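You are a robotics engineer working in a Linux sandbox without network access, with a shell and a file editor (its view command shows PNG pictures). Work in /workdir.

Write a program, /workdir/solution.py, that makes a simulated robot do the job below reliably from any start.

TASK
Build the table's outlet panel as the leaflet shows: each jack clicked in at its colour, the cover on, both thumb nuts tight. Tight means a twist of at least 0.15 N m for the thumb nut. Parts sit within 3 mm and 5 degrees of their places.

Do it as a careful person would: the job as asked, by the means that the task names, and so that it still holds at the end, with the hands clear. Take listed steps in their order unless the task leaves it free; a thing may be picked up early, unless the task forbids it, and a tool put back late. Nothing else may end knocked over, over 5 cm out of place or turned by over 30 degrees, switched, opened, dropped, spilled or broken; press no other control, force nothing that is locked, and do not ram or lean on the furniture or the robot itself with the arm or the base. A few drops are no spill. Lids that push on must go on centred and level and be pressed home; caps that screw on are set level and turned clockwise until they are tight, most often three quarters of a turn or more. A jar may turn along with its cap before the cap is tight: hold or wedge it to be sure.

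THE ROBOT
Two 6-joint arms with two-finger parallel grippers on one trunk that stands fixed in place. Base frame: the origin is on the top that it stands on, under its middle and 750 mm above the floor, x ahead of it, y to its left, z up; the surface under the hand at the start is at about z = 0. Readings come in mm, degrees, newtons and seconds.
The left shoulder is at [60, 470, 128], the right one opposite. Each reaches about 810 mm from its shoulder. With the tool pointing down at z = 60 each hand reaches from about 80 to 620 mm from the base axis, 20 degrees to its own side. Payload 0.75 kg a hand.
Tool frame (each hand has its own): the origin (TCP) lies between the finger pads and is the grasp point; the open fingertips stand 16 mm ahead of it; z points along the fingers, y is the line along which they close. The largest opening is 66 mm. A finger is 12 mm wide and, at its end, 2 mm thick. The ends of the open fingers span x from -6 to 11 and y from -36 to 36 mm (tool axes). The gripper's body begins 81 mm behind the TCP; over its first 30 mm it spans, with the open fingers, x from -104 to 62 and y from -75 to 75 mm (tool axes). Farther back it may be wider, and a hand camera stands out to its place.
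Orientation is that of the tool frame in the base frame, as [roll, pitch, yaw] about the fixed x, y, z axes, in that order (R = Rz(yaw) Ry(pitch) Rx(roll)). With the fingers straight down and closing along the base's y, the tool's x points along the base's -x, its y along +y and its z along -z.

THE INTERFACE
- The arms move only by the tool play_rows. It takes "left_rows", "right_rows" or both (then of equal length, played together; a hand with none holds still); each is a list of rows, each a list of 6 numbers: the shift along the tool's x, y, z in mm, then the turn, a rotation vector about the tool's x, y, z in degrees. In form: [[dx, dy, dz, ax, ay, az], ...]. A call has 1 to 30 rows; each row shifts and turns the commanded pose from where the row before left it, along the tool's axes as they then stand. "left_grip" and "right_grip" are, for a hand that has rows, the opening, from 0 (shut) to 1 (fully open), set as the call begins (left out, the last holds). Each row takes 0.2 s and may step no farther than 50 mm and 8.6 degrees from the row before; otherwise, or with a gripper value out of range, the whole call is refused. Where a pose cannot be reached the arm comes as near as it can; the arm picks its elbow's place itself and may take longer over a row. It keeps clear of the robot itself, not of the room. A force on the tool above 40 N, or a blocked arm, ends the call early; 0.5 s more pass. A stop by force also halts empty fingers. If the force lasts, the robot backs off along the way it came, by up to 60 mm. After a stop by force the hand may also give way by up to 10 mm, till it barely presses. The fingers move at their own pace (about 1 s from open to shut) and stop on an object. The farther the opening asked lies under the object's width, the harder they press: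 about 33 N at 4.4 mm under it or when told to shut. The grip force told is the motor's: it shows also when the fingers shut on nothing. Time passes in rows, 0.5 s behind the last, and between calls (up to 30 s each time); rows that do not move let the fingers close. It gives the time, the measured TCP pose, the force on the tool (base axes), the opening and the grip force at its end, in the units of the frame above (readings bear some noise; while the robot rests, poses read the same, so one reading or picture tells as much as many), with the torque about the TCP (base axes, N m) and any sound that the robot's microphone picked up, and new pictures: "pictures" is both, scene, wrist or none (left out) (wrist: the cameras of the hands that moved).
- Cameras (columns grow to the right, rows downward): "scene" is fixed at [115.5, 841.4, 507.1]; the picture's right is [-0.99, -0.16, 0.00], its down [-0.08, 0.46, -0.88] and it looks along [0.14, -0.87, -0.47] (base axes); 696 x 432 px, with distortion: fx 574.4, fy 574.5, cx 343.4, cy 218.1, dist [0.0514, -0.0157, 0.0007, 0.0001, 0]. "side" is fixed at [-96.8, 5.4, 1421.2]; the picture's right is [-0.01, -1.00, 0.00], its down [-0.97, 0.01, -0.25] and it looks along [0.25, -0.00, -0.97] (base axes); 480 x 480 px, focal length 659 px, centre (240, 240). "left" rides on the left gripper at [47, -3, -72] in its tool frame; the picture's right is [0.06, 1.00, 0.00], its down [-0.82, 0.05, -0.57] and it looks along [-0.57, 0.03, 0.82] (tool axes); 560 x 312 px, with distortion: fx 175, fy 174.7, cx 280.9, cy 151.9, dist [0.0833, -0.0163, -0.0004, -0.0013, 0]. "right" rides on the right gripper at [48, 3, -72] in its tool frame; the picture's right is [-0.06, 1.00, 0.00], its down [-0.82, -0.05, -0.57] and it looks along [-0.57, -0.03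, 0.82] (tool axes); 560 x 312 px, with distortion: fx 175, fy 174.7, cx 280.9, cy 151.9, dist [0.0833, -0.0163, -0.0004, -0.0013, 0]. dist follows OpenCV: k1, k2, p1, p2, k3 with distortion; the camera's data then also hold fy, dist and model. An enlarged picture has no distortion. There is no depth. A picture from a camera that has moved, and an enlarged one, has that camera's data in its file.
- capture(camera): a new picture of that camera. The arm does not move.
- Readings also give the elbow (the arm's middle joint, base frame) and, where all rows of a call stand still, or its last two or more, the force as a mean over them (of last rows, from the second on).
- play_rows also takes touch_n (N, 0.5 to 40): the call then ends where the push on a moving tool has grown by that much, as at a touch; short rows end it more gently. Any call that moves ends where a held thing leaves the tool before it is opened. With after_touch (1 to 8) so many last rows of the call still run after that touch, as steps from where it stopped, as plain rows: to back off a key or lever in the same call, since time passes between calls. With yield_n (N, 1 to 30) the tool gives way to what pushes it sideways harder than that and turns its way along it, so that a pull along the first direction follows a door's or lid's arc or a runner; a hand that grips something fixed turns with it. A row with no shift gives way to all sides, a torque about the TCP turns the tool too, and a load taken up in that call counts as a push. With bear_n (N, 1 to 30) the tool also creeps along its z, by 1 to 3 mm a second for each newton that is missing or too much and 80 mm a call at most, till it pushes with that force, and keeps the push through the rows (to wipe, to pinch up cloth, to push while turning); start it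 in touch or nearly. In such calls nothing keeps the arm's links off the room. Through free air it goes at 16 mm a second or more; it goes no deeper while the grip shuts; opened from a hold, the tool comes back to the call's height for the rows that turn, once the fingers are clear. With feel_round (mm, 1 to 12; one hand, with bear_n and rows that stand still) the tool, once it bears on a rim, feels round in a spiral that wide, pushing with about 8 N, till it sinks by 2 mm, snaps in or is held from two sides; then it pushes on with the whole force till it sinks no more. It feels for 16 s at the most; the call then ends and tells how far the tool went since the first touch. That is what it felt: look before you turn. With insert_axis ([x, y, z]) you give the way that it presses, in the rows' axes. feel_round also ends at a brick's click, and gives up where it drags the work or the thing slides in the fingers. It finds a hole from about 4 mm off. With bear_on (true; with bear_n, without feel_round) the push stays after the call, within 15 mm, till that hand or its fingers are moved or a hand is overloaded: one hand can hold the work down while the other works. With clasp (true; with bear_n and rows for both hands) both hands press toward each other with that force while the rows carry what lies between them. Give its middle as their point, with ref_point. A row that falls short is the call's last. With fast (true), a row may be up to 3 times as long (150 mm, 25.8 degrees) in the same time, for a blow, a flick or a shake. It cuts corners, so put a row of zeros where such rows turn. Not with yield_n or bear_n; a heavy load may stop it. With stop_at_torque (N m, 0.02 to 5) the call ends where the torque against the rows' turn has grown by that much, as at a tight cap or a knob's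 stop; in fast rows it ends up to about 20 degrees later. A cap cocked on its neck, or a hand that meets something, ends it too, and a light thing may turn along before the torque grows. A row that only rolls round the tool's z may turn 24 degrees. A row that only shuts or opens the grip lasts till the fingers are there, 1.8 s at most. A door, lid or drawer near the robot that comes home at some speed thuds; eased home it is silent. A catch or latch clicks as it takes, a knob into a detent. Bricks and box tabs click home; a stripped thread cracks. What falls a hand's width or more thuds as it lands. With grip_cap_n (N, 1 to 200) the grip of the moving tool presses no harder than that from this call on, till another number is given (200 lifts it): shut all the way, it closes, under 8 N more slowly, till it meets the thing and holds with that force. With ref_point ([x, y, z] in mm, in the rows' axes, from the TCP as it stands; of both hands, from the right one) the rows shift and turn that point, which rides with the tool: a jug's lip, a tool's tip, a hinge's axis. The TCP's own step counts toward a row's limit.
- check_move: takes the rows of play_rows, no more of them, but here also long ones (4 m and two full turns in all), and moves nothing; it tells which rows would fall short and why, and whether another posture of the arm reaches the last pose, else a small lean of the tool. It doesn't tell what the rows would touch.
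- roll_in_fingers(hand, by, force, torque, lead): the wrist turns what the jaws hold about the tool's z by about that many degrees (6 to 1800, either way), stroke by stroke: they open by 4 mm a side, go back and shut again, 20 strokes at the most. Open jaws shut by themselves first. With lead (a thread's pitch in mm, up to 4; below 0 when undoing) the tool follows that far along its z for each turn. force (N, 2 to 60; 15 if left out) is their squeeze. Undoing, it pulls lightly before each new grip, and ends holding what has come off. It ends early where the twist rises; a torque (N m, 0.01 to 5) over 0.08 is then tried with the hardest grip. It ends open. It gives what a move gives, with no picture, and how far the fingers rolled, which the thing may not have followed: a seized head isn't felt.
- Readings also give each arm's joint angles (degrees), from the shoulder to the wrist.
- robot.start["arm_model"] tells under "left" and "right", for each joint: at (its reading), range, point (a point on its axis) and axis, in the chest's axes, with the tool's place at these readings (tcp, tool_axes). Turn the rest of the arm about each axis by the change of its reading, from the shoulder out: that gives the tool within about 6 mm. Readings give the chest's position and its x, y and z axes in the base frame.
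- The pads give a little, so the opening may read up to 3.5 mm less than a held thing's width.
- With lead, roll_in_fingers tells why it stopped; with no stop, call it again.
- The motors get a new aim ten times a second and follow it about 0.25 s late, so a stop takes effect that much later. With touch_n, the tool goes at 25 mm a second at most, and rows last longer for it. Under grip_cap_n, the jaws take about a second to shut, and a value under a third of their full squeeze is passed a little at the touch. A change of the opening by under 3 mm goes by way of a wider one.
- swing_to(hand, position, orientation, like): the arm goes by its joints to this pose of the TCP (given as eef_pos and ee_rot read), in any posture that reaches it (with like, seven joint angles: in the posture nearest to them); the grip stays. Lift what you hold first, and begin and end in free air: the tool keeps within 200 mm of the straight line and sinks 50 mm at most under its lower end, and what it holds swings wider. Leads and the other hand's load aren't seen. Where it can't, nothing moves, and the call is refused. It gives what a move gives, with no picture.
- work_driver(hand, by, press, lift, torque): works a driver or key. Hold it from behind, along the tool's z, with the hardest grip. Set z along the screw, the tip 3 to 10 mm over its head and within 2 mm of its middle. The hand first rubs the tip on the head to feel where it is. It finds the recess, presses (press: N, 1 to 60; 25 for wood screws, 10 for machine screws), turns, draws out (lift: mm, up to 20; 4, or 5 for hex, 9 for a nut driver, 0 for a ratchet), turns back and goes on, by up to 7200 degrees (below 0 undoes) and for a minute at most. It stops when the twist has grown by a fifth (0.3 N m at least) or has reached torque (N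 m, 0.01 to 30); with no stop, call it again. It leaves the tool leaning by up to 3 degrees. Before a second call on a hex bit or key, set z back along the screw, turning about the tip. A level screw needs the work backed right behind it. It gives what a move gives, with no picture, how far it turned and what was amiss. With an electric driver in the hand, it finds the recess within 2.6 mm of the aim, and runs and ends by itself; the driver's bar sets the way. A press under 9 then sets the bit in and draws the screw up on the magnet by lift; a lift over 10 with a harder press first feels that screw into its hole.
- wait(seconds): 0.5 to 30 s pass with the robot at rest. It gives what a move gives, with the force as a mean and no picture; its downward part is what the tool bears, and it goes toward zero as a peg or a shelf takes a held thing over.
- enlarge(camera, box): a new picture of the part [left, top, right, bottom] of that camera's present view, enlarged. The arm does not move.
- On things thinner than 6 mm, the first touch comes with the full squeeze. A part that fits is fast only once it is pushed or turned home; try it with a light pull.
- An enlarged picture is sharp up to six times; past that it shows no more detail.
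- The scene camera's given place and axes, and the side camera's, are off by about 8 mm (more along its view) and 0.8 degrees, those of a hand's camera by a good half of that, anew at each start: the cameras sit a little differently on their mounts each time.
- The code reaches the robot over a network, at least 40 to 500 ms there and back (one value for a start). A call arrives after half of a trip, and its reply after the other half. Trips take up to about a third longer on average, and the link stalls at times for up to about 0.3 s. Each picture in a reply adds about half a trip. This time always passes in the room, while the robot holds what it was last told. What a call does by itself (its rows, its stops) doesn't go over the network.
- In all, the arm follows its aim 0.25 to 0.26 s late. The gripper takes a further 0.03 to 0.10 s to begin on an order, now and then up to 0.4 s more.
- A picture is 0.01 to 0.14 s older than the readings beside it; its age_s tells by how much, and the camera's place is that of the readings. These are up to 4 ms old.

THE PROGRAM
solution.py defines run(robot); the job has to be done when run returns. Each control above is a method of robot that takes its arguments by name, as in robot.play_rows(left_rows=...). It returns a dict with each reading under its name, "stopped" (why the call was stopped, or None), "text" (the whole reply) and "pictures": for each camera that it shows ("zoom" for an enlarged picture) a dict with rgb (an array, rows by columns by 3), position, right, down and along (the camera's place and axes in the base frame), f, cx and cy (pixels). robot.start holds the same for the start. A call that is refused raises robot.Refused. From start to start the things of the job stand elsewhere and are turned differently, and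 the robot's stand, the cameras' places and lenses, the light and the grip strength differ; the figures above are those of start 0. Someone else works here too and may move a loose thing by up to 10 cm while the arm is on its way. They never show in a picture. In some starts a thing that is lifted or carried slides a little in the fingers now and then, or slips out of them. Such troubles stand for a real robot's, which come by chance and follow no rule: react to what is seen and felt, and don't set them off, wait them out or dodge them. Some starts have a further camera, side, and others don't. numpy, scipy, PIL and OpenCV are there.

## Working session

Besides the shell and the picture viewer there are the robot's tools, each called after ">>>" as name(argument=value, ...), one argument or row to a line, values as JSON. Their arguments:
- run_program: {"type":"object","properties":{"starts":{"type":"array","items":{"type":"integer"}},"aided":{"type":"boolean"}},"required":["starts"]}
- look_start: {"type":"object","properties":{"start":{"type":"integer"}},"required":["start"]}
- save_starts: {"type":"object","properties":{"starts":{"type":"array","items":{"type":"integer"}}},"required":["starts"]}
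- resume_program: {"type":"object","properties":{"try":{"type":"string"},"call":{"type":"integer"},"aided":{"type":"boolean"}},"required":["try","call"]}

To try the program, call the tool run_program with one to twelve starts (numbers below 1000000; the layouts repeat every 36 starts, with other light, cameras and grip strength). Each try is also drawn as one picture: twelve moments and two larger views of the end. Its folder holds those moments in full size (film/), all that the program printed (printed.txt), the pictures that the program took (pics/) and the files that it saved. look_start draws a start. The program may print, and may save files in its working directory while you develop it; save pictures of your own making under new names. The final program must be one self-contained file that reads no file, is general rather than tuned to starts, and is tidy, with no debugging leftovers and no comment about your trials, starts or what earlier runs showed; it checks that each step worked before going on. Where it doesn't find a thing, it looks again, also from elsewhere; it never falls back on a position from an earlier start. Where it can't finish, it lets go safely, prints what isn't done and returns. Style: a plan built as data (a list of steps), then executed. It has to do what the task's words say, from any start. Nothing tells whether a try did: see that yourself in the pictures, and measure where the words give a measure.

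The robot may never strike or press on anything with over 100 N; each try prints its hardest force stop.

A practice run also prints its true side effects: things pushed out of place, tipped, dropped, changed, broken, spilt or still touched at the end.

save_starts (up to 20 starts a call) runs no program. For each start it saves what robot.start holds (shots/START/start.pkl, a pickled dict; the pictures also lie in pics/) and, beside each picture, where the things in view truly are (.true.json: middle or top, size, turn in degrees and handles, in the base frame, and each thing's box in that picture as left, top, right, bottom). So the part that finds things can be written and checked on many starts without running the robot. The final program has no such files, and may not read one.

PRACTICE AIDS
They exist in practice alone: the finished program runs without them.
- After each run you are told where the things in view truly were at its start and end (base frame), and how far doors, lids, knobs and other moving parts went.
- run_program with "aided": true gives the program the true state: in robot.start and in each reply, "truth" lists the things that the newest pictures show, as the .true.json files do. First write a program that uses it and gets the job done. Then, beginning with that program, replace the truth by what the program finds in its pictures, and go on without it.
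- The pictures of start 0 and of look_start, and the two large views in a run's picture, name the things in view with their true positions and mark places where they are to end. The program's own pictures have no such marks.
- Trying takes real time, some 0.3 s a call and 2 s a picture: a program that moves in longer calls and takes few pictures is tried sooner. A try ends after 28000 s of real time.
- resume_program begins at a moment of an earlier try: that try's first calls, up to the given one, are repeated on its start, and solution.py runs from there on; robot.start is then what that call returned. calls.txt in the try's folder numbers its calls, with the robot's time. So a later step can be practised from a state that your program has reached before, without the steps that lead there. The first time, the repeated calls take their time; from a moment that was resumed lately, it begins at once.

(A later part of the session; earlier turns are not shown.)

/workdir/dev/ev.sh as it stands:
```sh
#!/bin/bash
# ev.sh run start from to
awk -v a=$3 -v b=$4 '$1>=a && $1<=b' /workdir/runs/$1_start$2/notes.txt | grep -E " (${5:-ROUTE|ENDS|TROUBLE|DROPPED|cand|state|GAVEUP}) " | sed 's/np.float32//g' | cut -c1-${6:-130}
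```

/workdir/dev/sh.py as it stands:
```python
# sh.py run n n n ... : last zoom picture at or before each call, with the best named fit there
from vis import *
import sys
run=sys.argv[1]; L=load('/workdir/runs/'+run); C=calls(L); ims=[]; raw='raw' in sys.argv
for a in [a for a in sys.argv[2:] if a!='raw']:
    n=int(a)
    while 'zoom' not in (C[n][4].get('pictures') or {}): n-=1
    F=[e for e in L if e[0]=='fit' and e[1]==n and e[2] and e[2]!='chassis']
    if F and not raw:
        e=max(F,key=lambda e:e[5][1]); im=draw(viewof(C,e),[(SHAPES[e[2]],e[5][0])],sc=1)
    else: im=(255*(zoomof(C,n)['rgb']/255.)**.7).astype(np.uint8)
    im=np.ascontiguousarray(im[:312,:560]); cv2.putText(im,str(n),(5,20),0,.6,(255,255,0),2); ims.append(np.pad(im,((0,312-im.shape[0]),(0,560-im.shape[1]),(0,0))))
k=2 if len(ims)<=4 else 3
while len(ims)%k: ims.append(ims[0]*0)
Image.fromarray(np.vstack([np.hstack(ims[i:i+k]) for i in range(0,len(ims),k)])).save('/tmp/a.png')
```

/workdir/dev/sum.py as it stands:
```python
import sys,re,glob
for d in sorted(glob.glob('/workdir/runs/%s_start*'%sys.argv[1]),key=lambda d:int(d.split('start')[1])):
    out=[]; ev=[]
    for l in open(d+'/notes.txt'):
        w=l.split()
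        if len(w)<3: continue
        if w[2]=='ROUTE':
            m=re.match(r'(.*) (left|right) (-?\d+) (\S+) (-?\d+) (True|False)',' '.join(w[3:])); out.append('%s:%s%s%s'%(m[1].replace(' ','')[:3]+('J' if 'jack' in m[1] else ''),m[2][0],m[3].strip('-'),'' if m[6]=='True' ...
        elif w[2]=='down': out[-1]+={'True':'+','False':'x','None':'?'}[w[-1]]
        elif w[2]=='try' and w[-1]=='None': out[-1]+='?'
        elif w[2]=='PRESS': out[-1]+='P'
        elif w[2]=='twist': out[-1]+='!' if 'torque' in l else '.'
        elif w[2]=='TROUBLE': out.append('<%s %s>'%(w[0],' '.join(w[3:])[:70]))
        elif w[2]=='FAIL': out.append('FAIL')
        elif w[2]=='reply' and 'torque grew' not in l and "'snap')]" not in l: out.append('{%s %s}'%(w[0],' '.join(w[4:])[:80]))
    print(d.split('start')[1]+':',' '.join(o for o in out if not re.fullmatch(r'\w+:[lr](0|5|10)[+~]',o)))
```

>>> run_program(
  starts=[49,55,58,81,37,41,42,44,46,48,50,53],
)

```text
start 49: the program ran to its end; ended at 1743 s after 1178 calls; force stops 0; side effects: none; picture: runs/031_start49/film.png
truly, at the start (base frame, mm): outlet chassis middle [361.0, -165.0, 27.0], turned -85.0 degrees; mains module middle [145.0, 46.0, 18.0], turned 140.0 degrees; jack carrier middle [324.0, 197.0, 23.0], turned 56.0 degrees; video module middle [383.0, 164.0, 23.0], turned 165.0 degrees; jack carrier middle [498.0, 228.0, 18.0], turned 10.0 degrees; fuse module middle [493.0, 165.0, 18.0], turned -73.0 degrees; mains module middle [311.0, 123.0, 23.0], turned 157.0 degrees; blank module middle [250.0, 220.0, 23.0], turned -90.0 degrees; charger module middle [114.0, 198.0, 18.0], turned 30.0 degrees; barrier middle [250.0, 80.0, 21.0], turned -90.0 degrees; end block middle [357.0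, -442.0, 21.0], turned 103.0 degrees; end block middle [509.0, -469.0, 16.0], turned 45.0 degrees; outlet cover middle [243.0, -168.0, 12.0], turned -93.0 degrees; data jack middle [250.0, -501.0, 18.0], turned -90.0 degrees; data jack middle [180.0, -367.0, 13.0], turned -180.0 degrees; data jack middle [265.0, -631.0, 13.0], turned 130.0 degrees
truly, at the end (base frame, mm): outlet chassis middle [358.0, -166.0, 27.0], turned -86.0 degrees; mains module middle [348.0, -42.0, 26.0], turned -86.0 degrees; jack carrier middle [362.0, -217.0, 26.0], turned -86.0 degrees; video module middle [359.0, -181.0, 26.0], turned -86.0 degrees; jack carrier middle [365.0, -265.0, 26.0], turned -86.0 degrees; fuse module middle [354.0, -125.0, 26.0], turned 94.0 degrees; mains module middle [352.0, -89.0, 26.0], turned -86.0 degrees; blank module middle [368.0, -300.0, 26.0], turned 94.0 degrees; charger module middle [356.0, -150.0, 26.0], turned -86.0 degrees; barrier middle [358.0, -165.0, 24.0], turned 94.0 degrees; end block middle [345.0, 1.0, 24.0], turned 94.0 degrees; end block middle [371.0, -333.0, 24.0], turned -86.0 degrees; outlet cover middle [358.0, -166.0, 31.0], turned 95.0 degrees; data jack middle [364.0, -206.0, 40.0], turned -86.0 degrees; data jack middle [365.0, -228.0, 40.0], turned 95.0 degrees; data jack middle [367.0, -253.0, 40.0], turned -85.0 degrees
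Trouble: the fuse is not where it was expected.
Trouble: the stud is out of reach.
Trouble: the stud is out of reach.
Trouble: the stud is out of reach.
Trouble: the stud is out of reach.
Trouble: the stud is out of reach.
Trouble: the stud is out of reach.
Trouble: the stud is out of reach.
Trouble: the stud is out of reach.
Trouble: the stud is out of reach.
GAVE UP 17 the nut could not be fitted
The outlet panel is built.
t 1743.3 2047 107 472 MB

start 55: the program ran to its end; ended at 1769 s after 1239 calls; force stops 0; side effects: none; picture: runs/031_start55/film.png
truly, at the start (base frame, mm): outlet chassis middle [385.0, -126.0, 27.0], turned -90.0 degrees; mains module middle [430.0, 131.0, 23.0], turned 155.0 degrees; jack carrier middle [553.0, 239.0, 18.0], turned -116.0 degrees; video module middle [218.0, 63.0, 18.0], turned -163.0 degrees; jack carrier middle [380.0, 270.0, 23.0], turned -90.0 degrees; fuse module middle [477.0, 203.0, 23.0], turned -104.0 degrees; mains module middle [187.0, 130.0, 18.0], turned 108.0 degrees; blank module middle [162.0, 237.0, 18.0], turned 51.0 degrees; charger module middle [296.0, 187.0, 23.0], turned -162.0 degrees; barrier middle [300.0, 130.0, 21.0], turned -90.0 degrees; end block middle [504.0, -277.0, 16.0], turned 28.0 degrees; end block middle [366.0, -442.0, 21.0], turned 153.0 degrees; outlet cover middle [293.0, -112.0, 12.0], turned -89.0 degrees; data jack middle [206.0, -472.0, 13.0], turned -70.0 degrees; data jack middle [205.0, -394.0, 13.0], turned 7.0 degrees; data jack middle [185.0, -551.0, 13.0], turned 87.0 degrees
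truly, at the end (base frame, mm): outlet chassis middle [381.0, -126.0, 27.0], turned -92.0 degrees; mains module middle [385.0, -2.0, 26.0], turned 88.0 degrees; jack carrier middle [380.0, -177.0, 26.0], turned -92.0 degrees; video module middle [381.0, -141.0, 26.0], turned 88.0 degrees; jack carrier middle [378.0, -225.0, 26.0], turned -92.0 degrees; fuse module middle [383.0, -85.0, 26.0], turned -92.0 degrees; mains module middle [384.0, -49.0, 26.0], turned 88.0 degrees; blank module middle [377.0, -261.0, 26.0], turned -92.0 degrees; charger module middle [382.0, -110.0, 26.0], turned 88.0 degrees; barrier middle [382.0, -126.0, 24.0], turned -92.0 degrees; end block middle [376.0, -294.0, 24.0], turned -92.0 degrees; end block middle [387.0, 42.0, 24.0], turned 88.0 degrees; outlet cover middle [381.0, -126.0, 31.0], turned 88.0 degrees; data jack middle [383.0, -167.0, 40.0], turned 88.0 degrees; data jack middle [383.0, -189.0, 40.0], turned -92.0 degrees; data jack middle [382.0, -214.0, 40.0], turned -92.0 degrees
Trouble: the end block does not go in.
Trouble: the end block does not go in.
Trouble: the stud is out of reach.
Trouble: the stud is out of reach.
Trouble: the stud is out of reach.
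Trouble: the stud is out of reach.
Trouble: the stud is out of reach.
Trouble: the stud is out of reach.
Trouble: the stud is out of reach.
Trouble: the stud is out of reach.
Trouble: the stud is out of reach.
GAVE UP 17 the nut could not be fitted
The outlet panel is built.
t 1769.4 2285 114 431 MB

start 58: the program ran to its end; ended at 2298 s after 1196 calls; force stops 0; side effects: none; picture: runs/031_start58/film.png
truly, at the start (base frame, mm): outlet chassis middle [401.0, -124.0, 27.0], turned -94.0 degrees; mains module middle [401.0, 273.0, 23.0], turned -40.0 degrees; jack carrier middle [460.0, 200.0, 23.0], turned -90.0 degrees; video module middle [543.0, 147.0, 18.0], turned -13.0 degrees; jack carrier middle [121.0, 117.0, 18.0], turned 34.0 degrees; fuse module middle [196.0, 135.0, 18.0], turned 177.0 degrees; mains module middle [329.0, 211.0, 23.0], turned 75.0 degrees; blank module middle [223.0, 57.0, 18.0], turned -13.0 degrees; charger module middle [184.0, 335.0, 18.0], turned 176.0 degrees; barrier middle [300.0, 130.0, 21.0], turned -90.0 degrees; end block middle [555.0, -491.0, 16.0], turned 157.0 degrees; end block middle [68.0, -242.0, 16.0], turned 71.0 degrees; outlet cover middle [293.0, -132.0, 12.0], turned -88.0 degrees; data jack middle [325.0, -508.0, 18.0], turned 90.0 degrees; data jack middle [300.0, -367.0, 18.0], turned -90.0 degrees; data jack middle [193.0, -584.0, 13.0], turned -43.0 degrees
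truly, at the end (base frame, mm): outlet chassis middle [394.0, -123.0, 27.0], turned -95.0 degrees; mains module middle [404.0, 1.0, 26.0], turned 85.0 degrees; jack carrier middle [390.0, -175.0, 26.0], turned -95.0 degrees; video module middle [393.0, -139.0, 26.0], turned 85.0 degrees; jack carrier middle [386.0, -222.0, 26.0], turned -95.0 degrees; fuse module middle [397.0, -83.0, 26.0], turned 85.0 degrees; mains module middle [400.0, -47.0, 26.0], turned -95.0 degrees; blank module middle [383.0, -258.0, 26.0], turned 85.0 degrees; charger module middle [395.0, -107.0, 26.0], turned 85.0 degrees; barrier middle [394.0, -124.0, 24.0], turned -95.0 degrees; end block middle [380.0, -290.0, 24.0], turned -95.0 degrees; end block middle [408.0, 44.0, 24.0], turned -95.0 degrees; outlet cover middle [394.0, -124.0, 31.0], turned -95.0 degrees; data jack middle [393.0, -165.0, 40.0], turned -95.0 degrees; data jack middle [392.0, -187.0, 40.0], turned -95.0 degrees; data jack middle [390.0, -211.0, 40.0], turned 85.0 degrees
Trouble: the left arm was stopped: stopped in row 7 (left hand): the held thing left the tool; the commanded pose is now the measured one.
The outlet panel is built.
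t 2297.9 2930 89 343 MB

start 81: the program ran to its end; ended at 2401 s after 1294 calls; force stops 0; side effects: none; picture: runs/031_start81/film.png
truly, at the start (base frame, mm): outlet chassis middle [349.0, -80.0, 27.0], turned -92.0 degrees; mains module middle [310.0, 256.0, 23.0], turned -62.0 degrees; jack carrier middle [237.0, 230.0, 23.0], turned -161.0 degrees; video module middle [139.0, 89.0, 18.0], turned -90.0 degrees; jack carrier middle [502.0, 169.0, 18.0], turned -34.0 degrees; fuse module middle [125.0, 29.0, 18.0], turned 115.0 degrees; mains module middle [330.0, 180.0, 23.0], turned -90.0 degrees; blank module middle [67.0, 210.0, 18.0], turned -176.0 degrees; charger module middle [118.0, 241.0, 18.0], turned 151.0 degrees; barrier middle [250.0, 180.0, 21.0], turned -90.0 degrees; end block middle [48.0, -348.0, 16.0], turned -48.0 degrees; end block middle [245.0, -529.0, 16.0], turned -25.0 degrees; outlet cover middle [242.0, -78.0, 12.0], turned -90.0 degrees; data jack middle [250.0, -401.0, 18.0], turned -90.0 degrees; data jack middle [53.0, -194.0, 13.0], turned -176.0 degrees; data jack middle [392.0, -532.0, 13.0], turned -60.0 degrees
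truly, at the end (base frame, mm): outlet chassis middle [342.0, -80.0, 27.0], turned -92.0 degrees; mains module middle [345.0, -3.0, 26.0], turned 88.0 degrees; jack carrier middle [341.0, -131.0, 26.0], turned -92.0 degrees; video module middle [341.0, -95.0, 26.0], turned -92.0 degrees; jack carrier middle [339.0, -179.0, 26.0], turned -92.0 degrees; fuse module middle [344.0, -40.0, 26.0], turned -92.0 degrees; mains module middle [347.0, 44.0, 26.0], turned 88.0 degrees; blank module middle [338.0, -215.0, 26.0], turned 88.0 degrees; charger module middle [343.0, -64.0, 26.0], turned -92.0 degrees; barrier middle [343.0, -80.0, 24.0], turned 88.0 degrees; end block middle [348.0, 88.0, 24.0], turned 88.0 degrees; end block middle [337.0, -247.0, 24.0], turned 88.0 degrees; outlet cover middle [342.0, -80.0, 31.0], turned 88.0 degrees; data jack middle [344.0, -120.0, 40.0], turned 88.0 degrees; data jack middle [343.0, -142.0, 40.0], turned 88.0 degrees; data jack middle [342.0, -168.0, 40.0], turned 88.0 degrees
The outlet panel is built.
t 2401.0 3001 96 296 MB

start 37: the program ran to its end; ended at 2615 s after 1492 calls; force stops 0; side effects: none; picture: runs/031_start37/film.png
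truly, at the start (base frame, mm): outlet chassis middle [430.0, -27.0, 27.0], turned -82.0 degrees; mains module middle [453.0, 347.0, 23.0], turned 22.0 degrees; jack carrier middle [527.0, 248.0, 18.0], turned 90.0 degrees; video module middle [552.0, 353.0, 18.0], turned 28.0 degrees; jack carrier middle [368.0, 357.0, 23.0], turned 34.0 degrees; fuse module middle [156.0, 217.0, 18.0], turned -96.0 degrees; mains module middle [380.0, 230.0, 23.0], turned -90.0 degrees; blank module middle [290.0, 350.0, 23.0], turned 92.0 degrees; charger module middle [162.0, 158.0, 18.0], turned -51.0 degrees; barrier middle [300.0, 230.0, 21.0], turned -90.0 degrees; end block middle [432.0, -260.0, 21.0], turned -76.0 degrees; end block middle [324.0, -465.0, 16.0], turned 154.0 degrees; outlet cover middle [290.0, -11.0, 12.0], turned -93.0 degrees; data jack middle [189.0, -244.0, 13.0], turned -30.0 degrees; data jack middle [271.0, -251.0, 18.0], turned -49.0 degrees; data jack middle [127.0, -317.0, 13.0], turned -74.0 degrees
truly, at the end (base frame, mm): outlet chassis middle [425.0, -27.0, 27.0], turned -83.0 degrees; mains module middle [415.0, 49.0, 26.0], turned 97.0 degrees; jack carrier middle [432.0, -78.0, 26.0], turned -83.0 degrees; video module middle [427.0, -43.0, 26.0], turned -83.0 degrees; jack carrier middle [438.0, -126.0, 26.0], turned -83.0 degrees; fuse module middle [420.0, 13.0, 26.0], turned -83.0 degrees; mains module middle [409.0, 96.0, 26.0], turned 97.0 degrees; blank module middle [442.0, -161.0, 26.0], turned -83.0 degrees; charger module middle [423.0, -12.0, 26.0], turned -83.0 degrees; barrier middle [425.0, -27.0, 24.0], turned -83.0 degrees; end block middle [446.0, -194.0, 24.0], turned -83.0 degrees; end block middle [404.0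, 139.0, 24.0], turned -83.0 degrees; outlet cover middle [425.0, -28.0, 31.0], turned 97.0 degrees; data jack middle [433.0, -67.0, 40.0], turned 97.0 degrees; data jack middle [436.0, -89.0, 40.0], turned 97.0 degrees; data jack middle [439.0, -114.0, 40.0], turned 97.0 degrees
Trouble: the end block is not where it was expected.
Trouble: the end block does not go in.
Trouble: the end block does not go in.
The outlet panel is built.
t 2615.3 3285 109 342 MB

start 41: the program ran to its end; ended at 2297 s after 1203 calls; force stops 0; side effects: none; picture: runs/031_start41/film.png
truly, at the start (base frame, mm): outlet chassis middle [430.0, -22.0, 27.0], turned -91.0 degrees; mains module middle [390.0, 299.0, 23.0], turned 34.0 degrees; jack carrier middle [146.0, 255.0, 18.0], turned -69.0 degrees; video module middle [539.0, 351.0, 18.0], turned 5.0 degrees; jack carrier middle [531.0, 482.0, 18.0], turned -167.0 degrees; fuse module middle [470.0, 263.0, 23.0], turned 151.0 degrees; mains module middle [540.0, 281.0, 18.0], turned -7.0 degrees; blank module middle [138.0, 172.0, 18.0], turned 124.0 degrees; charger module middle [278.0, 321.0, 23.0], turned -23.0 degrees; barrier middle [300.0, 230.0, 21.0], turned -90.0 degrees; end block middle [548.0, -289.0, 16.0], turned 32.0 degrees; end block middle [537.0, -398.0, 16.0], turned -173.0 degrees; outlet cover middle [279.0, -11.0, 12.0], turned -97.0 degrees; data jack middle [327.0, -334.0, 18.0], turned 21.0 degrees; data jack middle [211.0, -255.0, 13.0], turned 92.0 degrees; data jack middle [103.0, -282.0, 13.0], turned 44.0 degrees
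truly, at the end (base frame, mm): outlet chassis middle [425.0, -22.0, 27.0], turned -91.0 degrees; mains module middle [427.0, 103.0, 26.0], turned -91.0 degrees; jack carrier middle [424.0, -73.0, 26.0], turned -91.0 degrees; video module middle [425.0, -37.0, 26.0], turned -91.0 degrees; jack carrier middle [424.0, -121.0, 26.0], turned -91.0 degrees; fuse module middle [426.0, 19.0, 26.0], turned 89.0 degrees; mains module middle [426.0, 54.0, 26.0], turned -91.0 degrees; blank module middle [423.0, -158.0, 26.0], turned -91.0 degrees; charger module middle [425.0, -6.0, 26.0], turned 89.0 degrees; barrier middle [425.0, -22.0, 24.0], turned -91.0 degrees; end block middle [423.0, -190.0, 24.0], turned -91.0 degrees; end block middle [428.0, 146.0, 24.0], turned 89.0 degrees; outlet cover middle [425.0, -21.0, 31.0], turned 89.0 degrees; data jack middle [428.0, -62.0, 40.0], turned -91.0 degrees; data jack middle [427.0, -84.0, 40.0], turned -91.0 degrees; data jack middle [427.0, -110.0, 40.0], turned -91.0 degrees
The outlet panel is built.
t 2296.3 2824 89 300 MB

start 42: the program ran to its end; ended at 2044 s after 1282 calls; force stops 0; side effects: none; picture: runs/031_start42/film.png
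truly, at the start (base frame, mm): outlet chassis middle [398.0, -22.0, 27.0], turned -95.0 degrees; mains module middle [469.0, 326.0, 23.0], turned -136.0 degrees; jack carrier middle [319.0, 297.0, 23.0], turned -175.0 degrees; video module middle [510.0, 72.0, 18.0], turned -15.0 degrees; jack carrier middle [384.0, 364.0, 23.0], turned -90.0 degrees; fuse module middle [490.0, 241.0, 23.0], turned -174.0 degrees; mains module middle [76.0, 263.0, 18.0], turned 104.0 degrees; blank module middle [202.0, 226.0, 18.0], turned 65.0 degrees; charger module middle [206.0, 175.0, 18.0], turned -76.0 degrees; barrier middle [305.0, 224.0, 21.0], turned -90.0 degrees; end block middle [219.0, -209.0, 16.0], turned -180.0 degrees; end block middle [460.0, -458.0, 16.0], turned -152.0 degrees; outlet cover middle [291.0, -31.0, 12.0], turned -91.0 degrees; data jack middle [300.0, -351.0, 18.0], turned -90.0 degrees; data jack middle [300.0, -267.0, 18.0], turned -90.0 degrees; data jack middle [333.0, -472.0, 13.0], turned 5.0 degrees
truly, at the end (base frame, mm): outlet chassis middle [393.0, -21.0, 27.0], turned -95.0 degrees; mains module middle [404.0, 102.0, 26.0], turned 85.0 degrees; jack carrier middle [389.0, -73.0, 26.0], turned -95.0 degrees; video module middle [392.0, -37.0, 26.0], turned -95.0 degrees; jack carrier middle [385.0, -120.0, 26.0], turned -95.0 degrees; fuse module middle [397.0, 19.0, 26.0], turned -95.0 degrees; mains module middle [399.0, 56.0, 26.0], turned -95.0 degrees; blank module middle [382.0, -156.0, 26.0], turned -96.0 degrees; charger module middle [395.0, -6.0, 26.0], turned 85.0 degrees; barrier middle [393.0, -22.0, 24.0], turned 85.0 degrees; end block middle [407.0, 147.0, 24.0], turned 85.0 degrees; end block middle [379.0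, -189.0, 24.0], turned 85.0 degrees; outlet cover middle [394.0, -20.0, 31.0], turned 85.0 degrees; data jack middle [393.0, -62.0, 40.0], turned -95.0 degrees; data jack middle [391.0, -84.0, 40.0], turned -95.0 degrees; data jack middle [389.0, -109.0, 40.0], turned 85.0 degrees
Trouble: the mains is not where it was expected.
Trouble: the end block does not go in.
Trouble: the right arm was stopped: stopped in row 7 (right hand): the held thing left the tool; the commanded pose is now the measured one.
The outlet panel is built.
t 2044.0 2605 109 429 MB

start 44: the program ran to its end; ended at 2622 s after 1588 calls; force stops 0; side effects: none; picture: runs/031_start44/film.png
truly, at the start (base frame, mm): outlet chassis middle [408.0, -22.0, 27.0], turned -91.0 degrees; mains module middle [456.0, 336.0, 23.0], turned -11.0 degrees; jack carrier middle [208.0, 219.0, 18.0], turned 96.0 degrees; video module middle [193.0, 138.0, 18.0], turned -90.0 degrees; jack carrier middle [284.0, 373.0, 23.0], turned -80.0 degrees; fuse module middle [402.0, 276.0, 23.0], turned -80.0 degrees; mains module middle [559.0, 298.0, 18.0], turned -51.0 degrees; blank module middle [207.0, 384.0, 18.0], turned -97.0 degrees; charger module middle [304.0, 269.0, 23.0], turned 39.0 degrees; barrier middle [300.0, 230.0, 21.0], turned -90.0 degrees; end block middle [211.0, -120.0, 16.0], turned -20.0 degrees; end block middle [163.0, -356.0, 16.0], turned -168.0 degrees; outlet cover middle [301.0, -12.0, 12.0], turned -84.0 degrees; data jack middle [271.0, -355.0, 18.0], turned -108.0 degrees; data jack middle [171.0, -279.0, 13.0], turned 167.0 degrees; data jack middle [345.0, -376.0, 18.0], turned 173.0 degrees
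truly, at the end (base frame, mm): outlet chassis middle [401.0, -22.0, 27.0], turned -91.0 degrees; mains module middle [404.0, 102.0, 26.0], turned 89.0 degrees; jack carrier middle [400.0, -74.0, 26.0], turned -91.0 degrees; video module middle [401.0, -37.0, 26.0], turned -91.0 degrees; jack carrier middle [399.0, -121.0, 26.0], turned -91.0 degrees; fuse module middle [402.0, 18.0, 26.0], turned 89.0 degrees; mains module middle [403.0, 54.0, 26.0], turned -91.0 degrees; blank module middle [398.0, -157.0, 26.0], turned 89.0 degrees; charger module middle [402.0, -6.0, 26.0], turned -91.0 degrees; barrier middle [401.0, -22.0, 24.0], turned 89.0 degrees; end block middle [397.0, -190.0, 24.0], turned 89.0 degrees; end block middle [405.0, 146.0, 24.0], turned 89.0 degrees; outlet cover middle [402.0, -22.0, 31.0], turned -91.0 degrees; data jack middle [403.0, -63.0, 40.0], turned 88.0 degrees; data jack middle [403.0, -85.0, 40.0], turned 88.0 degrees; data jack middle [402.0, -110.0, 40.0], turned -92.0 degrees
Trouble: the video does not go in.
Trouble: the end block does not go in.
Trouble: the end block does not go in.
Trouble: the nut is not where it was expected.
The outlet panel is built.
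t 2622.3 3385 118 423 MB

start 46: the program ran to its end; ended at 1419 s after 952 calls; force stops 0; side effects: none; picture: runs/031_start46/film.png
truly, at the start (base frame, mm): outlet chassis middle [384.0, -22.0, 27.0], turned -89.0 degrees; mains module middle [460.0, 370.0, 23.0], turned -90.0 degrees; jack carrier middle [356.0, 326.0, 23.0], turned 92.0 degrees; video module middle [206.0, -37.0, 18.0], turned 27.0 degrees; jack carrier middle [291.0, 343.0, 23.0], turned -57.0 degrees; fuse module middle [468.0, 242.0, 23.0], turned -143.0 degrees; mains module middle [201.0, 164.0, 18.0], turned 96.0 degrees; blank module middle [205.0, 355.0, 18.0], turned -21.0 degrees; charger module middle [128.0, 267.0, 18.0], turned 176.0 degrees; barrier middle [300.0, 230.0, 21.0], turned -90.0 degrees; end block middle [497.0, -173.0, 16.0], turned 10.0 degrees; end block middle [443.0, -472.0, 16.0], turned 115.0 degrees; outlet cover middle [290.0, -20.0, 12.0], turned -90.0 degrees; data jack middle [164.0, -355.0, 13.0], turned -123.0 degrees; data jack middle [270.0, -272.0, 18.0], turned 107.0 degrees; data jack middle [221.0, -461.0, 13.0], turned 106.0 degrees
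truly, at the end (base frame, mm): outlet chassis middle [380.0, -22.0, 27.0], turned -89.0 degrees; mains module middle [379.0, 54.0, 26.0], turned 91.0 degrees; jack carrier middle [381.0, -74.0, 26.0], turned -89.0 degrees; video module middle [381.0, -38.0, 26.0], turned -89.0 degrees; jack carrier middle [382.0, -121.0, 26.0], turned -89.0 degrees; fuse module middle [380.0, 18.0, 26.0], turned 91.0 degrees; mains module middle [378.0, 102.0, 26.0], turned -89.0 degrees; blank module middle [383.0, -158.0, 26.0], turned 91.0 degrees; charger module middle [380.0, -7.0, 26.0], turned 91.0 degrees; barrier middle [380.0, -22.0, 24.0], turned -89.0 degrees; end block middle [383.0, -190.0, 24.0], turned -89.0 degrees; end block middle [377.0, 146.0, 24.0], turned -89.0 degrees; outlet cover middle [381.0, -21.0, 33.0], turned 91.0 degrees; data jack middle [384.0, -63.0, 40.0], turned 91.0 degrees; data jack middle [384.0, -85.0, 40.0], turned 91.0 degrees; data jack middle [385.0, -110.0, 40.0], turned -89.0 degrees
The outlet panel is built.
t 1418.9 1687 68 287 MB

start 48: the program ran to its end; ended at 2106 s after 1326 calls; force stops 0; side effects: none; picture: runs/031_start48/film.png
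truly, at the start (base frame, mm): outlet chassis middle [401.0, -61.0, 27.0], turned -90.0 degrees; mains module middle [184.0, 365.0, 18.0], turned -163.0 degrees; jack carrier middle [161.0, 117.0, 18.0], turned 30.0 degrees; video module middle [379.0, 299.0, 23.0], turned 149.0 degrees; jack carrier middle [87.0, 203.0, 18.0], turned -170.0 degrees; fuse module middle [291.0, 297.0, 23.0], turned 7.0 degrees; mains module middle [374.0, 170.0, 23.0], turned -175.0 degrees; blank module middle [209.0, 248.0, 18.0], turned -6.0 degrees; charger module middle [304.0, 215.0, 23.0], turned -79.0 degrees; barrier middle [300.0, 180.0, 21.0], turned -90.0 degrees; end block middle [208.0, -289.0, 16.0], turned 124.0 degrees; end block middle [207.0, -523.0, 16.0], turned -96.0 degrees; outlet cover middle [294.0, -66.0, 12.0], turned -95.0 degrees; data jack middle [300.0, -401.0, 18.0], turned -90.0 degrees; data jack middle [333.0, -343.0, 18.0], turned 42.0 degrees; data jack middle [327.0, -450.0, 18.0], turned 121.0 degrees
truly, at the end (base frame, mm): outlet chassis middle [396.0, -61.0, 27.0], turned -90.0 degrees; mains module middle [397.0, 16.0, 26.0], turned -90.0 degrees; jack carrier middle [397.0, -113.0, 26.0], turned -90.0 degrees; video module middle [397.0, -76.0, 26.0], turned -90.0 degrees; jack carrier middle [397.0, -160.0, 26.0], turned -90.0 degrees; fuse module middle [397.0, -21.0, 26.0], turned -90.0 degrees; mains module middle [396.0, 63.0, 26.0], turned 90.0 degrees; blank module middle [397.0, -196.0, 26.0], turned -90.0 degrees; charger module middle [397.0, -45.0, 26.0], turned 90.0 degrees; barrier middle [397.0, -61.0, 24.0], turned 90.0 degrees; end block middle [396.0, 107.0, 24.0], turned -90.0 degrees; outlet cover middle [397.0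, -60.0, 31.0], turned -90.0 degrees; data jack middle [400.0, -102.0, 40.0], turned -90.0 degrees; data jack middle [400.0, -124.0, 40.0], turned 89.0 degrees; data jack middle [400.0, -149.0, 40.0], turned -90.0 degrees; data jack middle [400.0, -171.0, 40.0], turned -90.0 degrees
Trouble: the blank is not where it was expected.
Trouble: the nut missed its stud and may sit crooked in the fingers.
The outlet panel is built.
t 2106.2 2645 89 434 MB

start 50: the program ran to its end; ended at 2244 s after 1418 calls; force stops 0; side effects: none; picture: runs/031_start50/film.png
truly, at the start (base frame, mm): outlet chassis middle [350.0, -70.0, 27.0], turned -90.0 degrees; mains module middle [347.0, 320.0, 23.0], turned -152.0 degrees; jack carrier middle [440.0, 25.0, 18.0], turned 14.0 degrees; video module middle [139.0, -21.0, 18.0], turned 1.0 degrees; jack carrier middle [158.0, 284.0, 18.0], turned -74.0 degrees; fuse module middle [293.0, 256.0, 23.0], turned -81.0 degrees; mains module middle [169.0, -136.0, 18.0], turned -99.0 degrees; blank module middle [132.0, 184.0, 18.0], turned 177.0 degrees; charger module middle [173.0, 91.0, 18.0], turned -57.0 degrees; barrier middle [255.0, 178.0, 21.0], turned -89.0 degrees; end block middle [487.0, -349.0, 16.0], turned 28.0 degrees; end block middle [95.0, -235.0, 16.0], turned -29.0 degrees; outlet cover middle [249.0, -80.0, 12.0], turned -89.0 degrees; data jack middle [280.0, -411.0, 18.0], turned 139.0 degrees; data jack middle [223.0, -326.0, 18.0], turned 163.0 degrees; data jack middle [295.0, -522.0, 13.0], turned -24.0 degrees
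truly, at the end (base frame, mm): outlet chassis middle [344.0, -70.0, 27.0], turned -90.0 degrees; mains module middle [345.0, 54.0, 26.0], turned 90.0 degrees; jack carrier middle [344.0, -121.0, 26.0], turned -90.0 degrees; video module middle [344.0, -85.0, 26.0], turned -90.0 degrees; jack carrier middle [344.0, -169.0, 26.0], turned -90.0 degrees; fuse module middle [345.0, -30.0, 26.0], turned -90.0 degrees; mains module middle [345.0, 7.0, 26.0], turned 90.0 degrees; blank module middle [344.0, -205.0, 26.0], turned 90.0 degrees; charger module middle [344.0, -54.0, 26.0], turned -90.0 degrees; barrier middle [345.0, -70.0, 24.0], turned 90.0 degrees; end block middle [345.0, 98.0, 24.0], turned -90.0 degrees; end block middle [343.0, -238.0, 24.0], turned 90.0 degrees; outlet cover middle [345.0, -69.0, 31.0], turned 90.0 degrees; data jack middle [347.0, -110.0, 40.0], turned -90.0 degrees; data jack middle [347.0, -132.0, 40.0], turned -90.0 degrees; data jack middle [347.0, -158.0, 40.0], turned 90.0 degrees
Trouble: the end block does not go in.
Trouble: the end block does not go in.
The outlet panel is built.
t 2243.8 2945 97 343 MB

start 53: the program ran to its end; ended at 2950 s after 1548 calls; force stops 0; side effects: none; picture: runs/031_start53/film.png
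truly, at the start (base frame, mm): outlet chassis middle [393.0, -14.0, 27.0], turned -87.0 degrees; mains module middle [152.0, 152.0, 18.0], turned -77.0 degrees; jack carrier middle [470.0, 294.0, 23.0], turned 0.0 degrees; video module middle [367.0, 330.0, 23.0], turned -98.0 degrees; jack carrier middle [540.0, 333.0, 18.0], turned 91.0 degrees; fuse module middle [131.0, 324.0, 18.0], turned 130.0 degrees; mains module middle [142.0, 32.0, 18.0], turned 98.0 degrees; blank module middle [319.0, 374.0, 23.0], turned 82.0 degrees; charger module middle [114.0, 223.0, 18.0], turned -83.0 degrees; barrier middle [300.0, 230.0, 21.0], turned -90.0 degrees; end block middle [110.0, -333.0, 16.0], turned 113.0 degrees; end block middle [517.0, -180.0, 16.0], turned 30.0 degrees; outlet cover middle [290.0, -20.0, 12.0], turned -90.0 degrees; data jack middle [142.0, -244.0, 13.0], turned -165.0 degrees; data jack middle [151.0, -149.0, 13.0], turned -123.0 degrees; data jack middle [171.0, -365.0, 13.0], turned 35.0 degrees
truly, at the end (base frame, mm): outlet chassis middle [388.0, -14.0, 27.0], turned -87.0 degrees; mains module middle [385.0, 62.0, 26.0], turned 93.0 degrees; jack carrier middle [390.0, -65.0, 26.0], turned -88.0 degrees; video module middle [389.0, -30.0, 26.0], turned 92.0 degrees; jack carrier middle [392.0, -113.0, 26.0], turned -87.0 degrees; fuse module middle [386.0, 27.0, 26.0], turned -87.0 degrees; mains module middle [382.0, 110.0, 26.0], turned -87.0 degrees; blank module middle [394.0, -149.0, 26.0], turned -87.0 degrees; charger module middle [387.0, 2.0, 26.0], turned 92.0 degrees; barrier middle [388.0, -14.0, 24.0], turned -88.0 degrees; end block middle [380.0, 154.0, 24.0], turned -87.0 degrees; end block middle [395.0, -181.0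, 24.0], turned -87.0 degrees; outlet cover middle [388.0, -13.0, 31.0], turned -87.0 degrees; data jack middle [393.0, -54.0, 40.0], turned -88.0 degrees; data jack middle [394.0, -76.0, 40.0], turned 92.0 degrees; data jack middle [395.0, -102.0, 40.0], turned -88.0 degrees
Trouble: the end block does not go in.
Trouble: the end block does not go in.
Trouble: the cover does not go in.
Trouble: the cover does not go in.
Trouble: the fingers met something beside the nut.
GAVE UP 17 cap
Stopped: cap. Not fitted: nut.
t 2950.0 3622 124 422 MB
```

```bash
cd /workdir; python3 dev/sum.py 031 | sed 's/<[0-9]* the stud is out of reach> *//g'; grep -h DRAW runs/031_start*/notes.txt | sort | uniq | head -4;  dev/ev.sh 031 46 760 960 'down|SEATED|twist|regrip|THREAD' 170
```

```text
37: bar:l21+ cha:l15+ yelJ:r0x+ end:r0 <567 the end block is not where it was expected> end:r0+xxxxxxx+xxxxxxx <686 the end block does not go in> end:r0+xxxxxxx+xxxxxx+xxxxxx <836 the end block does not go in> end:r10+xxxxx+xxx+ end:l0x+xxxxxx++ cov:r5xxxxx+ nut:r0+.......!! nut:l0+.......!!
41: bar:l25+ cha:l15+ {491 None [('heard', 'pop')]} {516 None [('heard', 'pop')]}P end:r10xxx++ end:l0++ cov:r10xxxxx+ nut:r0+.......!! nut:l0+.......!!
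42: bar:l15x+ mai:l0 <175 the mains is not where it was expected> fus:l0x+ cha:l10xx+ vid:l15+ whi:r0?+ bla:r0x+ end:r0+xxxxxxxx+x <721 the end block does not go in> end:r0x+x+ end:l0+x+ nut:r0+.......!! {1034 stopped in row 7 (right hand): the held thing left the tool; the commanded pose } <1034 the right arm was stopped: stopped in row 7 (right hand): the held thi> nut:r43~ nut:l0+.......!!
44: bar:l17+ vid:r0xxx?xxx? <389 the video does not go in> greJ:r1+ end:r0+xxxx+ end:r20~ end:l0+xxxxxxxxx <839 the end block does not go in> end:l0+xxxxxx+xxxxxxx+xxxxxx <988 the end block does not go in> end:l0+xxxxxx+xxxxxxx+x+ cov:r5x+ nut:r0 <1184 the nut is not where it was expected> nut:r0+.......!! nut:l0+.......!!
46: bar:l11+ {486 None [('heard', 'pop')]} {488 None [('heard', 'pop')]}P end:r5+x+ end:l0+x+ nut:r0+......!! nut:l0+...!!
48: bar:l22+ fus:l15+ vid:r0x+ bla:r0 <429 the blank is not where it was expected> whi:r15+ {602 None [('heard', 'pop')]}P {639 None [('heard', 'pop')]}P end:r0x++ end:l0+xx+ cov:r0x+ nut:r0+.......!! nut:l0+. <1134 the nut missed its stud and may sit crooked in the fingers> nut:l0+.......!!
49: <341 the fuse is not where it was expected> fus:l20~ fus:r5x+ bla:l1~ bla:r0x+ {667 None [('heard', 'pop')]}P end:r5++ end:r0++ cov:r0x+ nut:r0+.......!! 
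50: bar:l20+ whi:l20~ yelJ:r0x+ {510 None [('heard', 'pop')]} greJ:r30~ end:r0+xxxxxxxx+xxxxxx <702 the end block does not go in> end:r0+xxxxxx+xxxxxx++ end:r20~ end:l0+xxxxxxx+xxxxxxx <947 the end block does not go in> end:l0+x+ nut:r0+.......!! nut:l0+.......!!
53: bar:l15+ cha:l5x+ vid:l15+ end:r20~ end:r0??? <609 the end block does not go in> end:r5+x+xxxxxxxx <710 the end block does not go in> end:r0++ end:r20~ end:l0++ cov:r5xxxxxxxx <940 the cover does not go in> cov:r5?xxxxxxx <1076 the cover does not go in> cov:r5xx?x+ nut:r0 <1190 the fingers met something beside the nut> nut:r0+.......!! nut:l0+....... FAIL
55: bar:r27+ mai:r15+ end:r20~ end:r0+xxxxxx+xxxxxx+xxxxxxx <720 the end block does not go in> end:r0x++ end:r15+xxxxxx+xxxxxxxx <888 the end block does not go in> end:l5++ cov:r0x+ nut:r0+.......!! 
58: bar:r25+ mai:l10?+ vid:l20~ bla:r15+ yelJ:r0+P end:r0+xxxxxxxx+x+ end:l0 {727 stopped in row 7 (left hand): the held thing left the tool; the commanded pose i} <727 the left arm was stopped: stopped in row 7 (left hand): the held thing> end:l6++ cov:r5x+ nut:r0+.......!! nut:l0+.......!!
81: bar:l17xx+ cha:l15x+ bla:l20~ greJ:r50~ end:r0+xxxxxxxx++ end:r30~ end:l0+x+ nut:r0+.......!! nut:l0+.......!!
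1056 1576 DRAW -10 9.0
1066 1594 DRAW -10 9.0
1076 1609 DRAW -10 9.0
1100 1636 DRAW -10 9.0
763 1087 twist 154.9 [-0.7 -0.2  3.4] [0.8, -0.5, 2.1] 0.0 
774 1107 regrip 1 [ 0.2 -0.4 -0.1] 0.96 4.1
779 1121 twist 154.7 [-0.1 -0.6  4. ] [-0.5, 0.1, 2.6] -4.0 
790 1140 regrip 1 [-0.5 -0.4  1. ] 0.93 3.3
795 1154 twist 149.9 [-1.  -0.5  2.4] [-2.2, -1.2, 0.2] -7.0 stopped in row 13 (right hand): the torque grew by the amoun
804 1171 regrip 0 [ 0.7 -0.2 -3.1] 0.90 2.5
808 1177 twist -147.3 [-0.3  1.6  5.4] [-0.6, -0.9, -1.3] -4.0 stopped in row 3 (right hand): the torque grew by the amount
876 1270 down nut [0. 0.] [-0.  -0.4 -1.9 -0.3 -0.1  0.2] [1.1, -1.6, 4.8] True
879 1281 twist 155.0 [-1.4 -1.6  5. ] [-0.2, 0.5, 7.1] 0.0 
881 1284 THREAD 0.8 7.0 7.0
894 1306 regrip 2 [ 0.1 -0.5 -0.2] 0.89 4.2
899 1322 twist 154.9 [-0.5  1.4  1.9] [-0.1, 0.7, -0.1] -2.0 
908 1339 regrip 0 [-0.2  0.2 -0.1] 0.97 2.8
913 1354 twist 154.7 [0.2 2.6 3.9] [-0.9, 0.6, 0.1] -3.0 
922 1371 regrip 0 [0.3 0.7 1. ] 0.98 2.2
926 1379 twist -68.7 [-0.4 -2.3  5.1] [-2.8, 0.6, -1.5] -3.0 stopped in row 13 (left hand): the torque grew by the amount
938 1395 regrip 2 [0.2 0.2 0.5] 0.92 0.3
942 1405 twist -63.6 [  3.6 -11.2   4.3] [-0.7, 1.9, 0.0] -2.0 stopped in row 14 (left hand): the torque grew by the amount
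```

```bash
cd /workdir; dev/ev.sh 031 46 630 765 'ROUTE|down|SEATED|twist|regrip|THREAD|wide' 170; ls runs/031_start46/film | head -20; cd dev; python3 sh.py 031_start46 raw 668 672 894 922 938 952
```

```text
633 858 SEATED end block [ 0.   0.5 -0.   0.1  0.1 -0.3]
633 858 ROUTE cover right 0 51.0 8 True [378.4 -19.4] lean 0 0 
650 884   wide 0.83 0.83 [ 0.1  0.2  0.9  0.8 -0.3  0. ]
663 903 down cover [0. 0.] [-1.4  0.8  2.7  0.2  0.1  0.4] [4.8, 6.7, 12.0] True
667 907 SEATED cover [-0.   0.7  1.9  0.1  0.2  0.2]
667 907 ROUTE nut right 0 24.1 6 True [ 381.4 -187.6] lean 0 0 
691 939   wide 0.79 0.83 [ 0.4 -0.2  1.   0.  -0.   0. ]
697 945   wide 0.85 0.82 [ 0.1 -0.1  0.2 -0.  -0.  -0. ]
700 950 down nut [0. 0.] [ 0.   0.5 -0.3  0.1  0.1 -0.2] [1.4, 1.0, 7.8] True
703 961 twist 155.0 [-0.  -0.7  6.5] [0.5, 0.2, 12.5] 0.0 
705 963 THREAD 0.5 8.3 7.4
716 983 regrip 1 [-0.7 -0.5  1. ] 0.89 6.2
721 996 twist 154.6 [-0.6 -0.5  3.9] [-3.6, -3.5, 3.8] 1.0 
730 1013 regrip 0 [ 0.4 -0.5 -0.7] 0.90 5.9
735 1027 twist 154.8 [-0.6 -0.8  2.9] [-3.3, -3.5, 1.0] 3.0 
744 1044 regrip 0 [ 0.6 -0.6 -2.4] 0.89 5.5
749 1057 twist 154.6 [ 0.5 -0.8  2.9] [-2.0, -1.4, 0.4] 0.0 
758 1074 regrip 0 [-0.  -0.3 -2.2] 0.91 5.2
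763 1087 twist 154.9 [-0.7 -0.2  3.4] [0.8, -0.5, 2.1] 0.0 
00_0s.png
01_48s.png
02_86s.png
03_152s.png
04_221s.png
05_347s.png
06_475s.png
07_693s.png
08_814s.png
09_1008s.png
10_1181s.png
11_1419s.png
```

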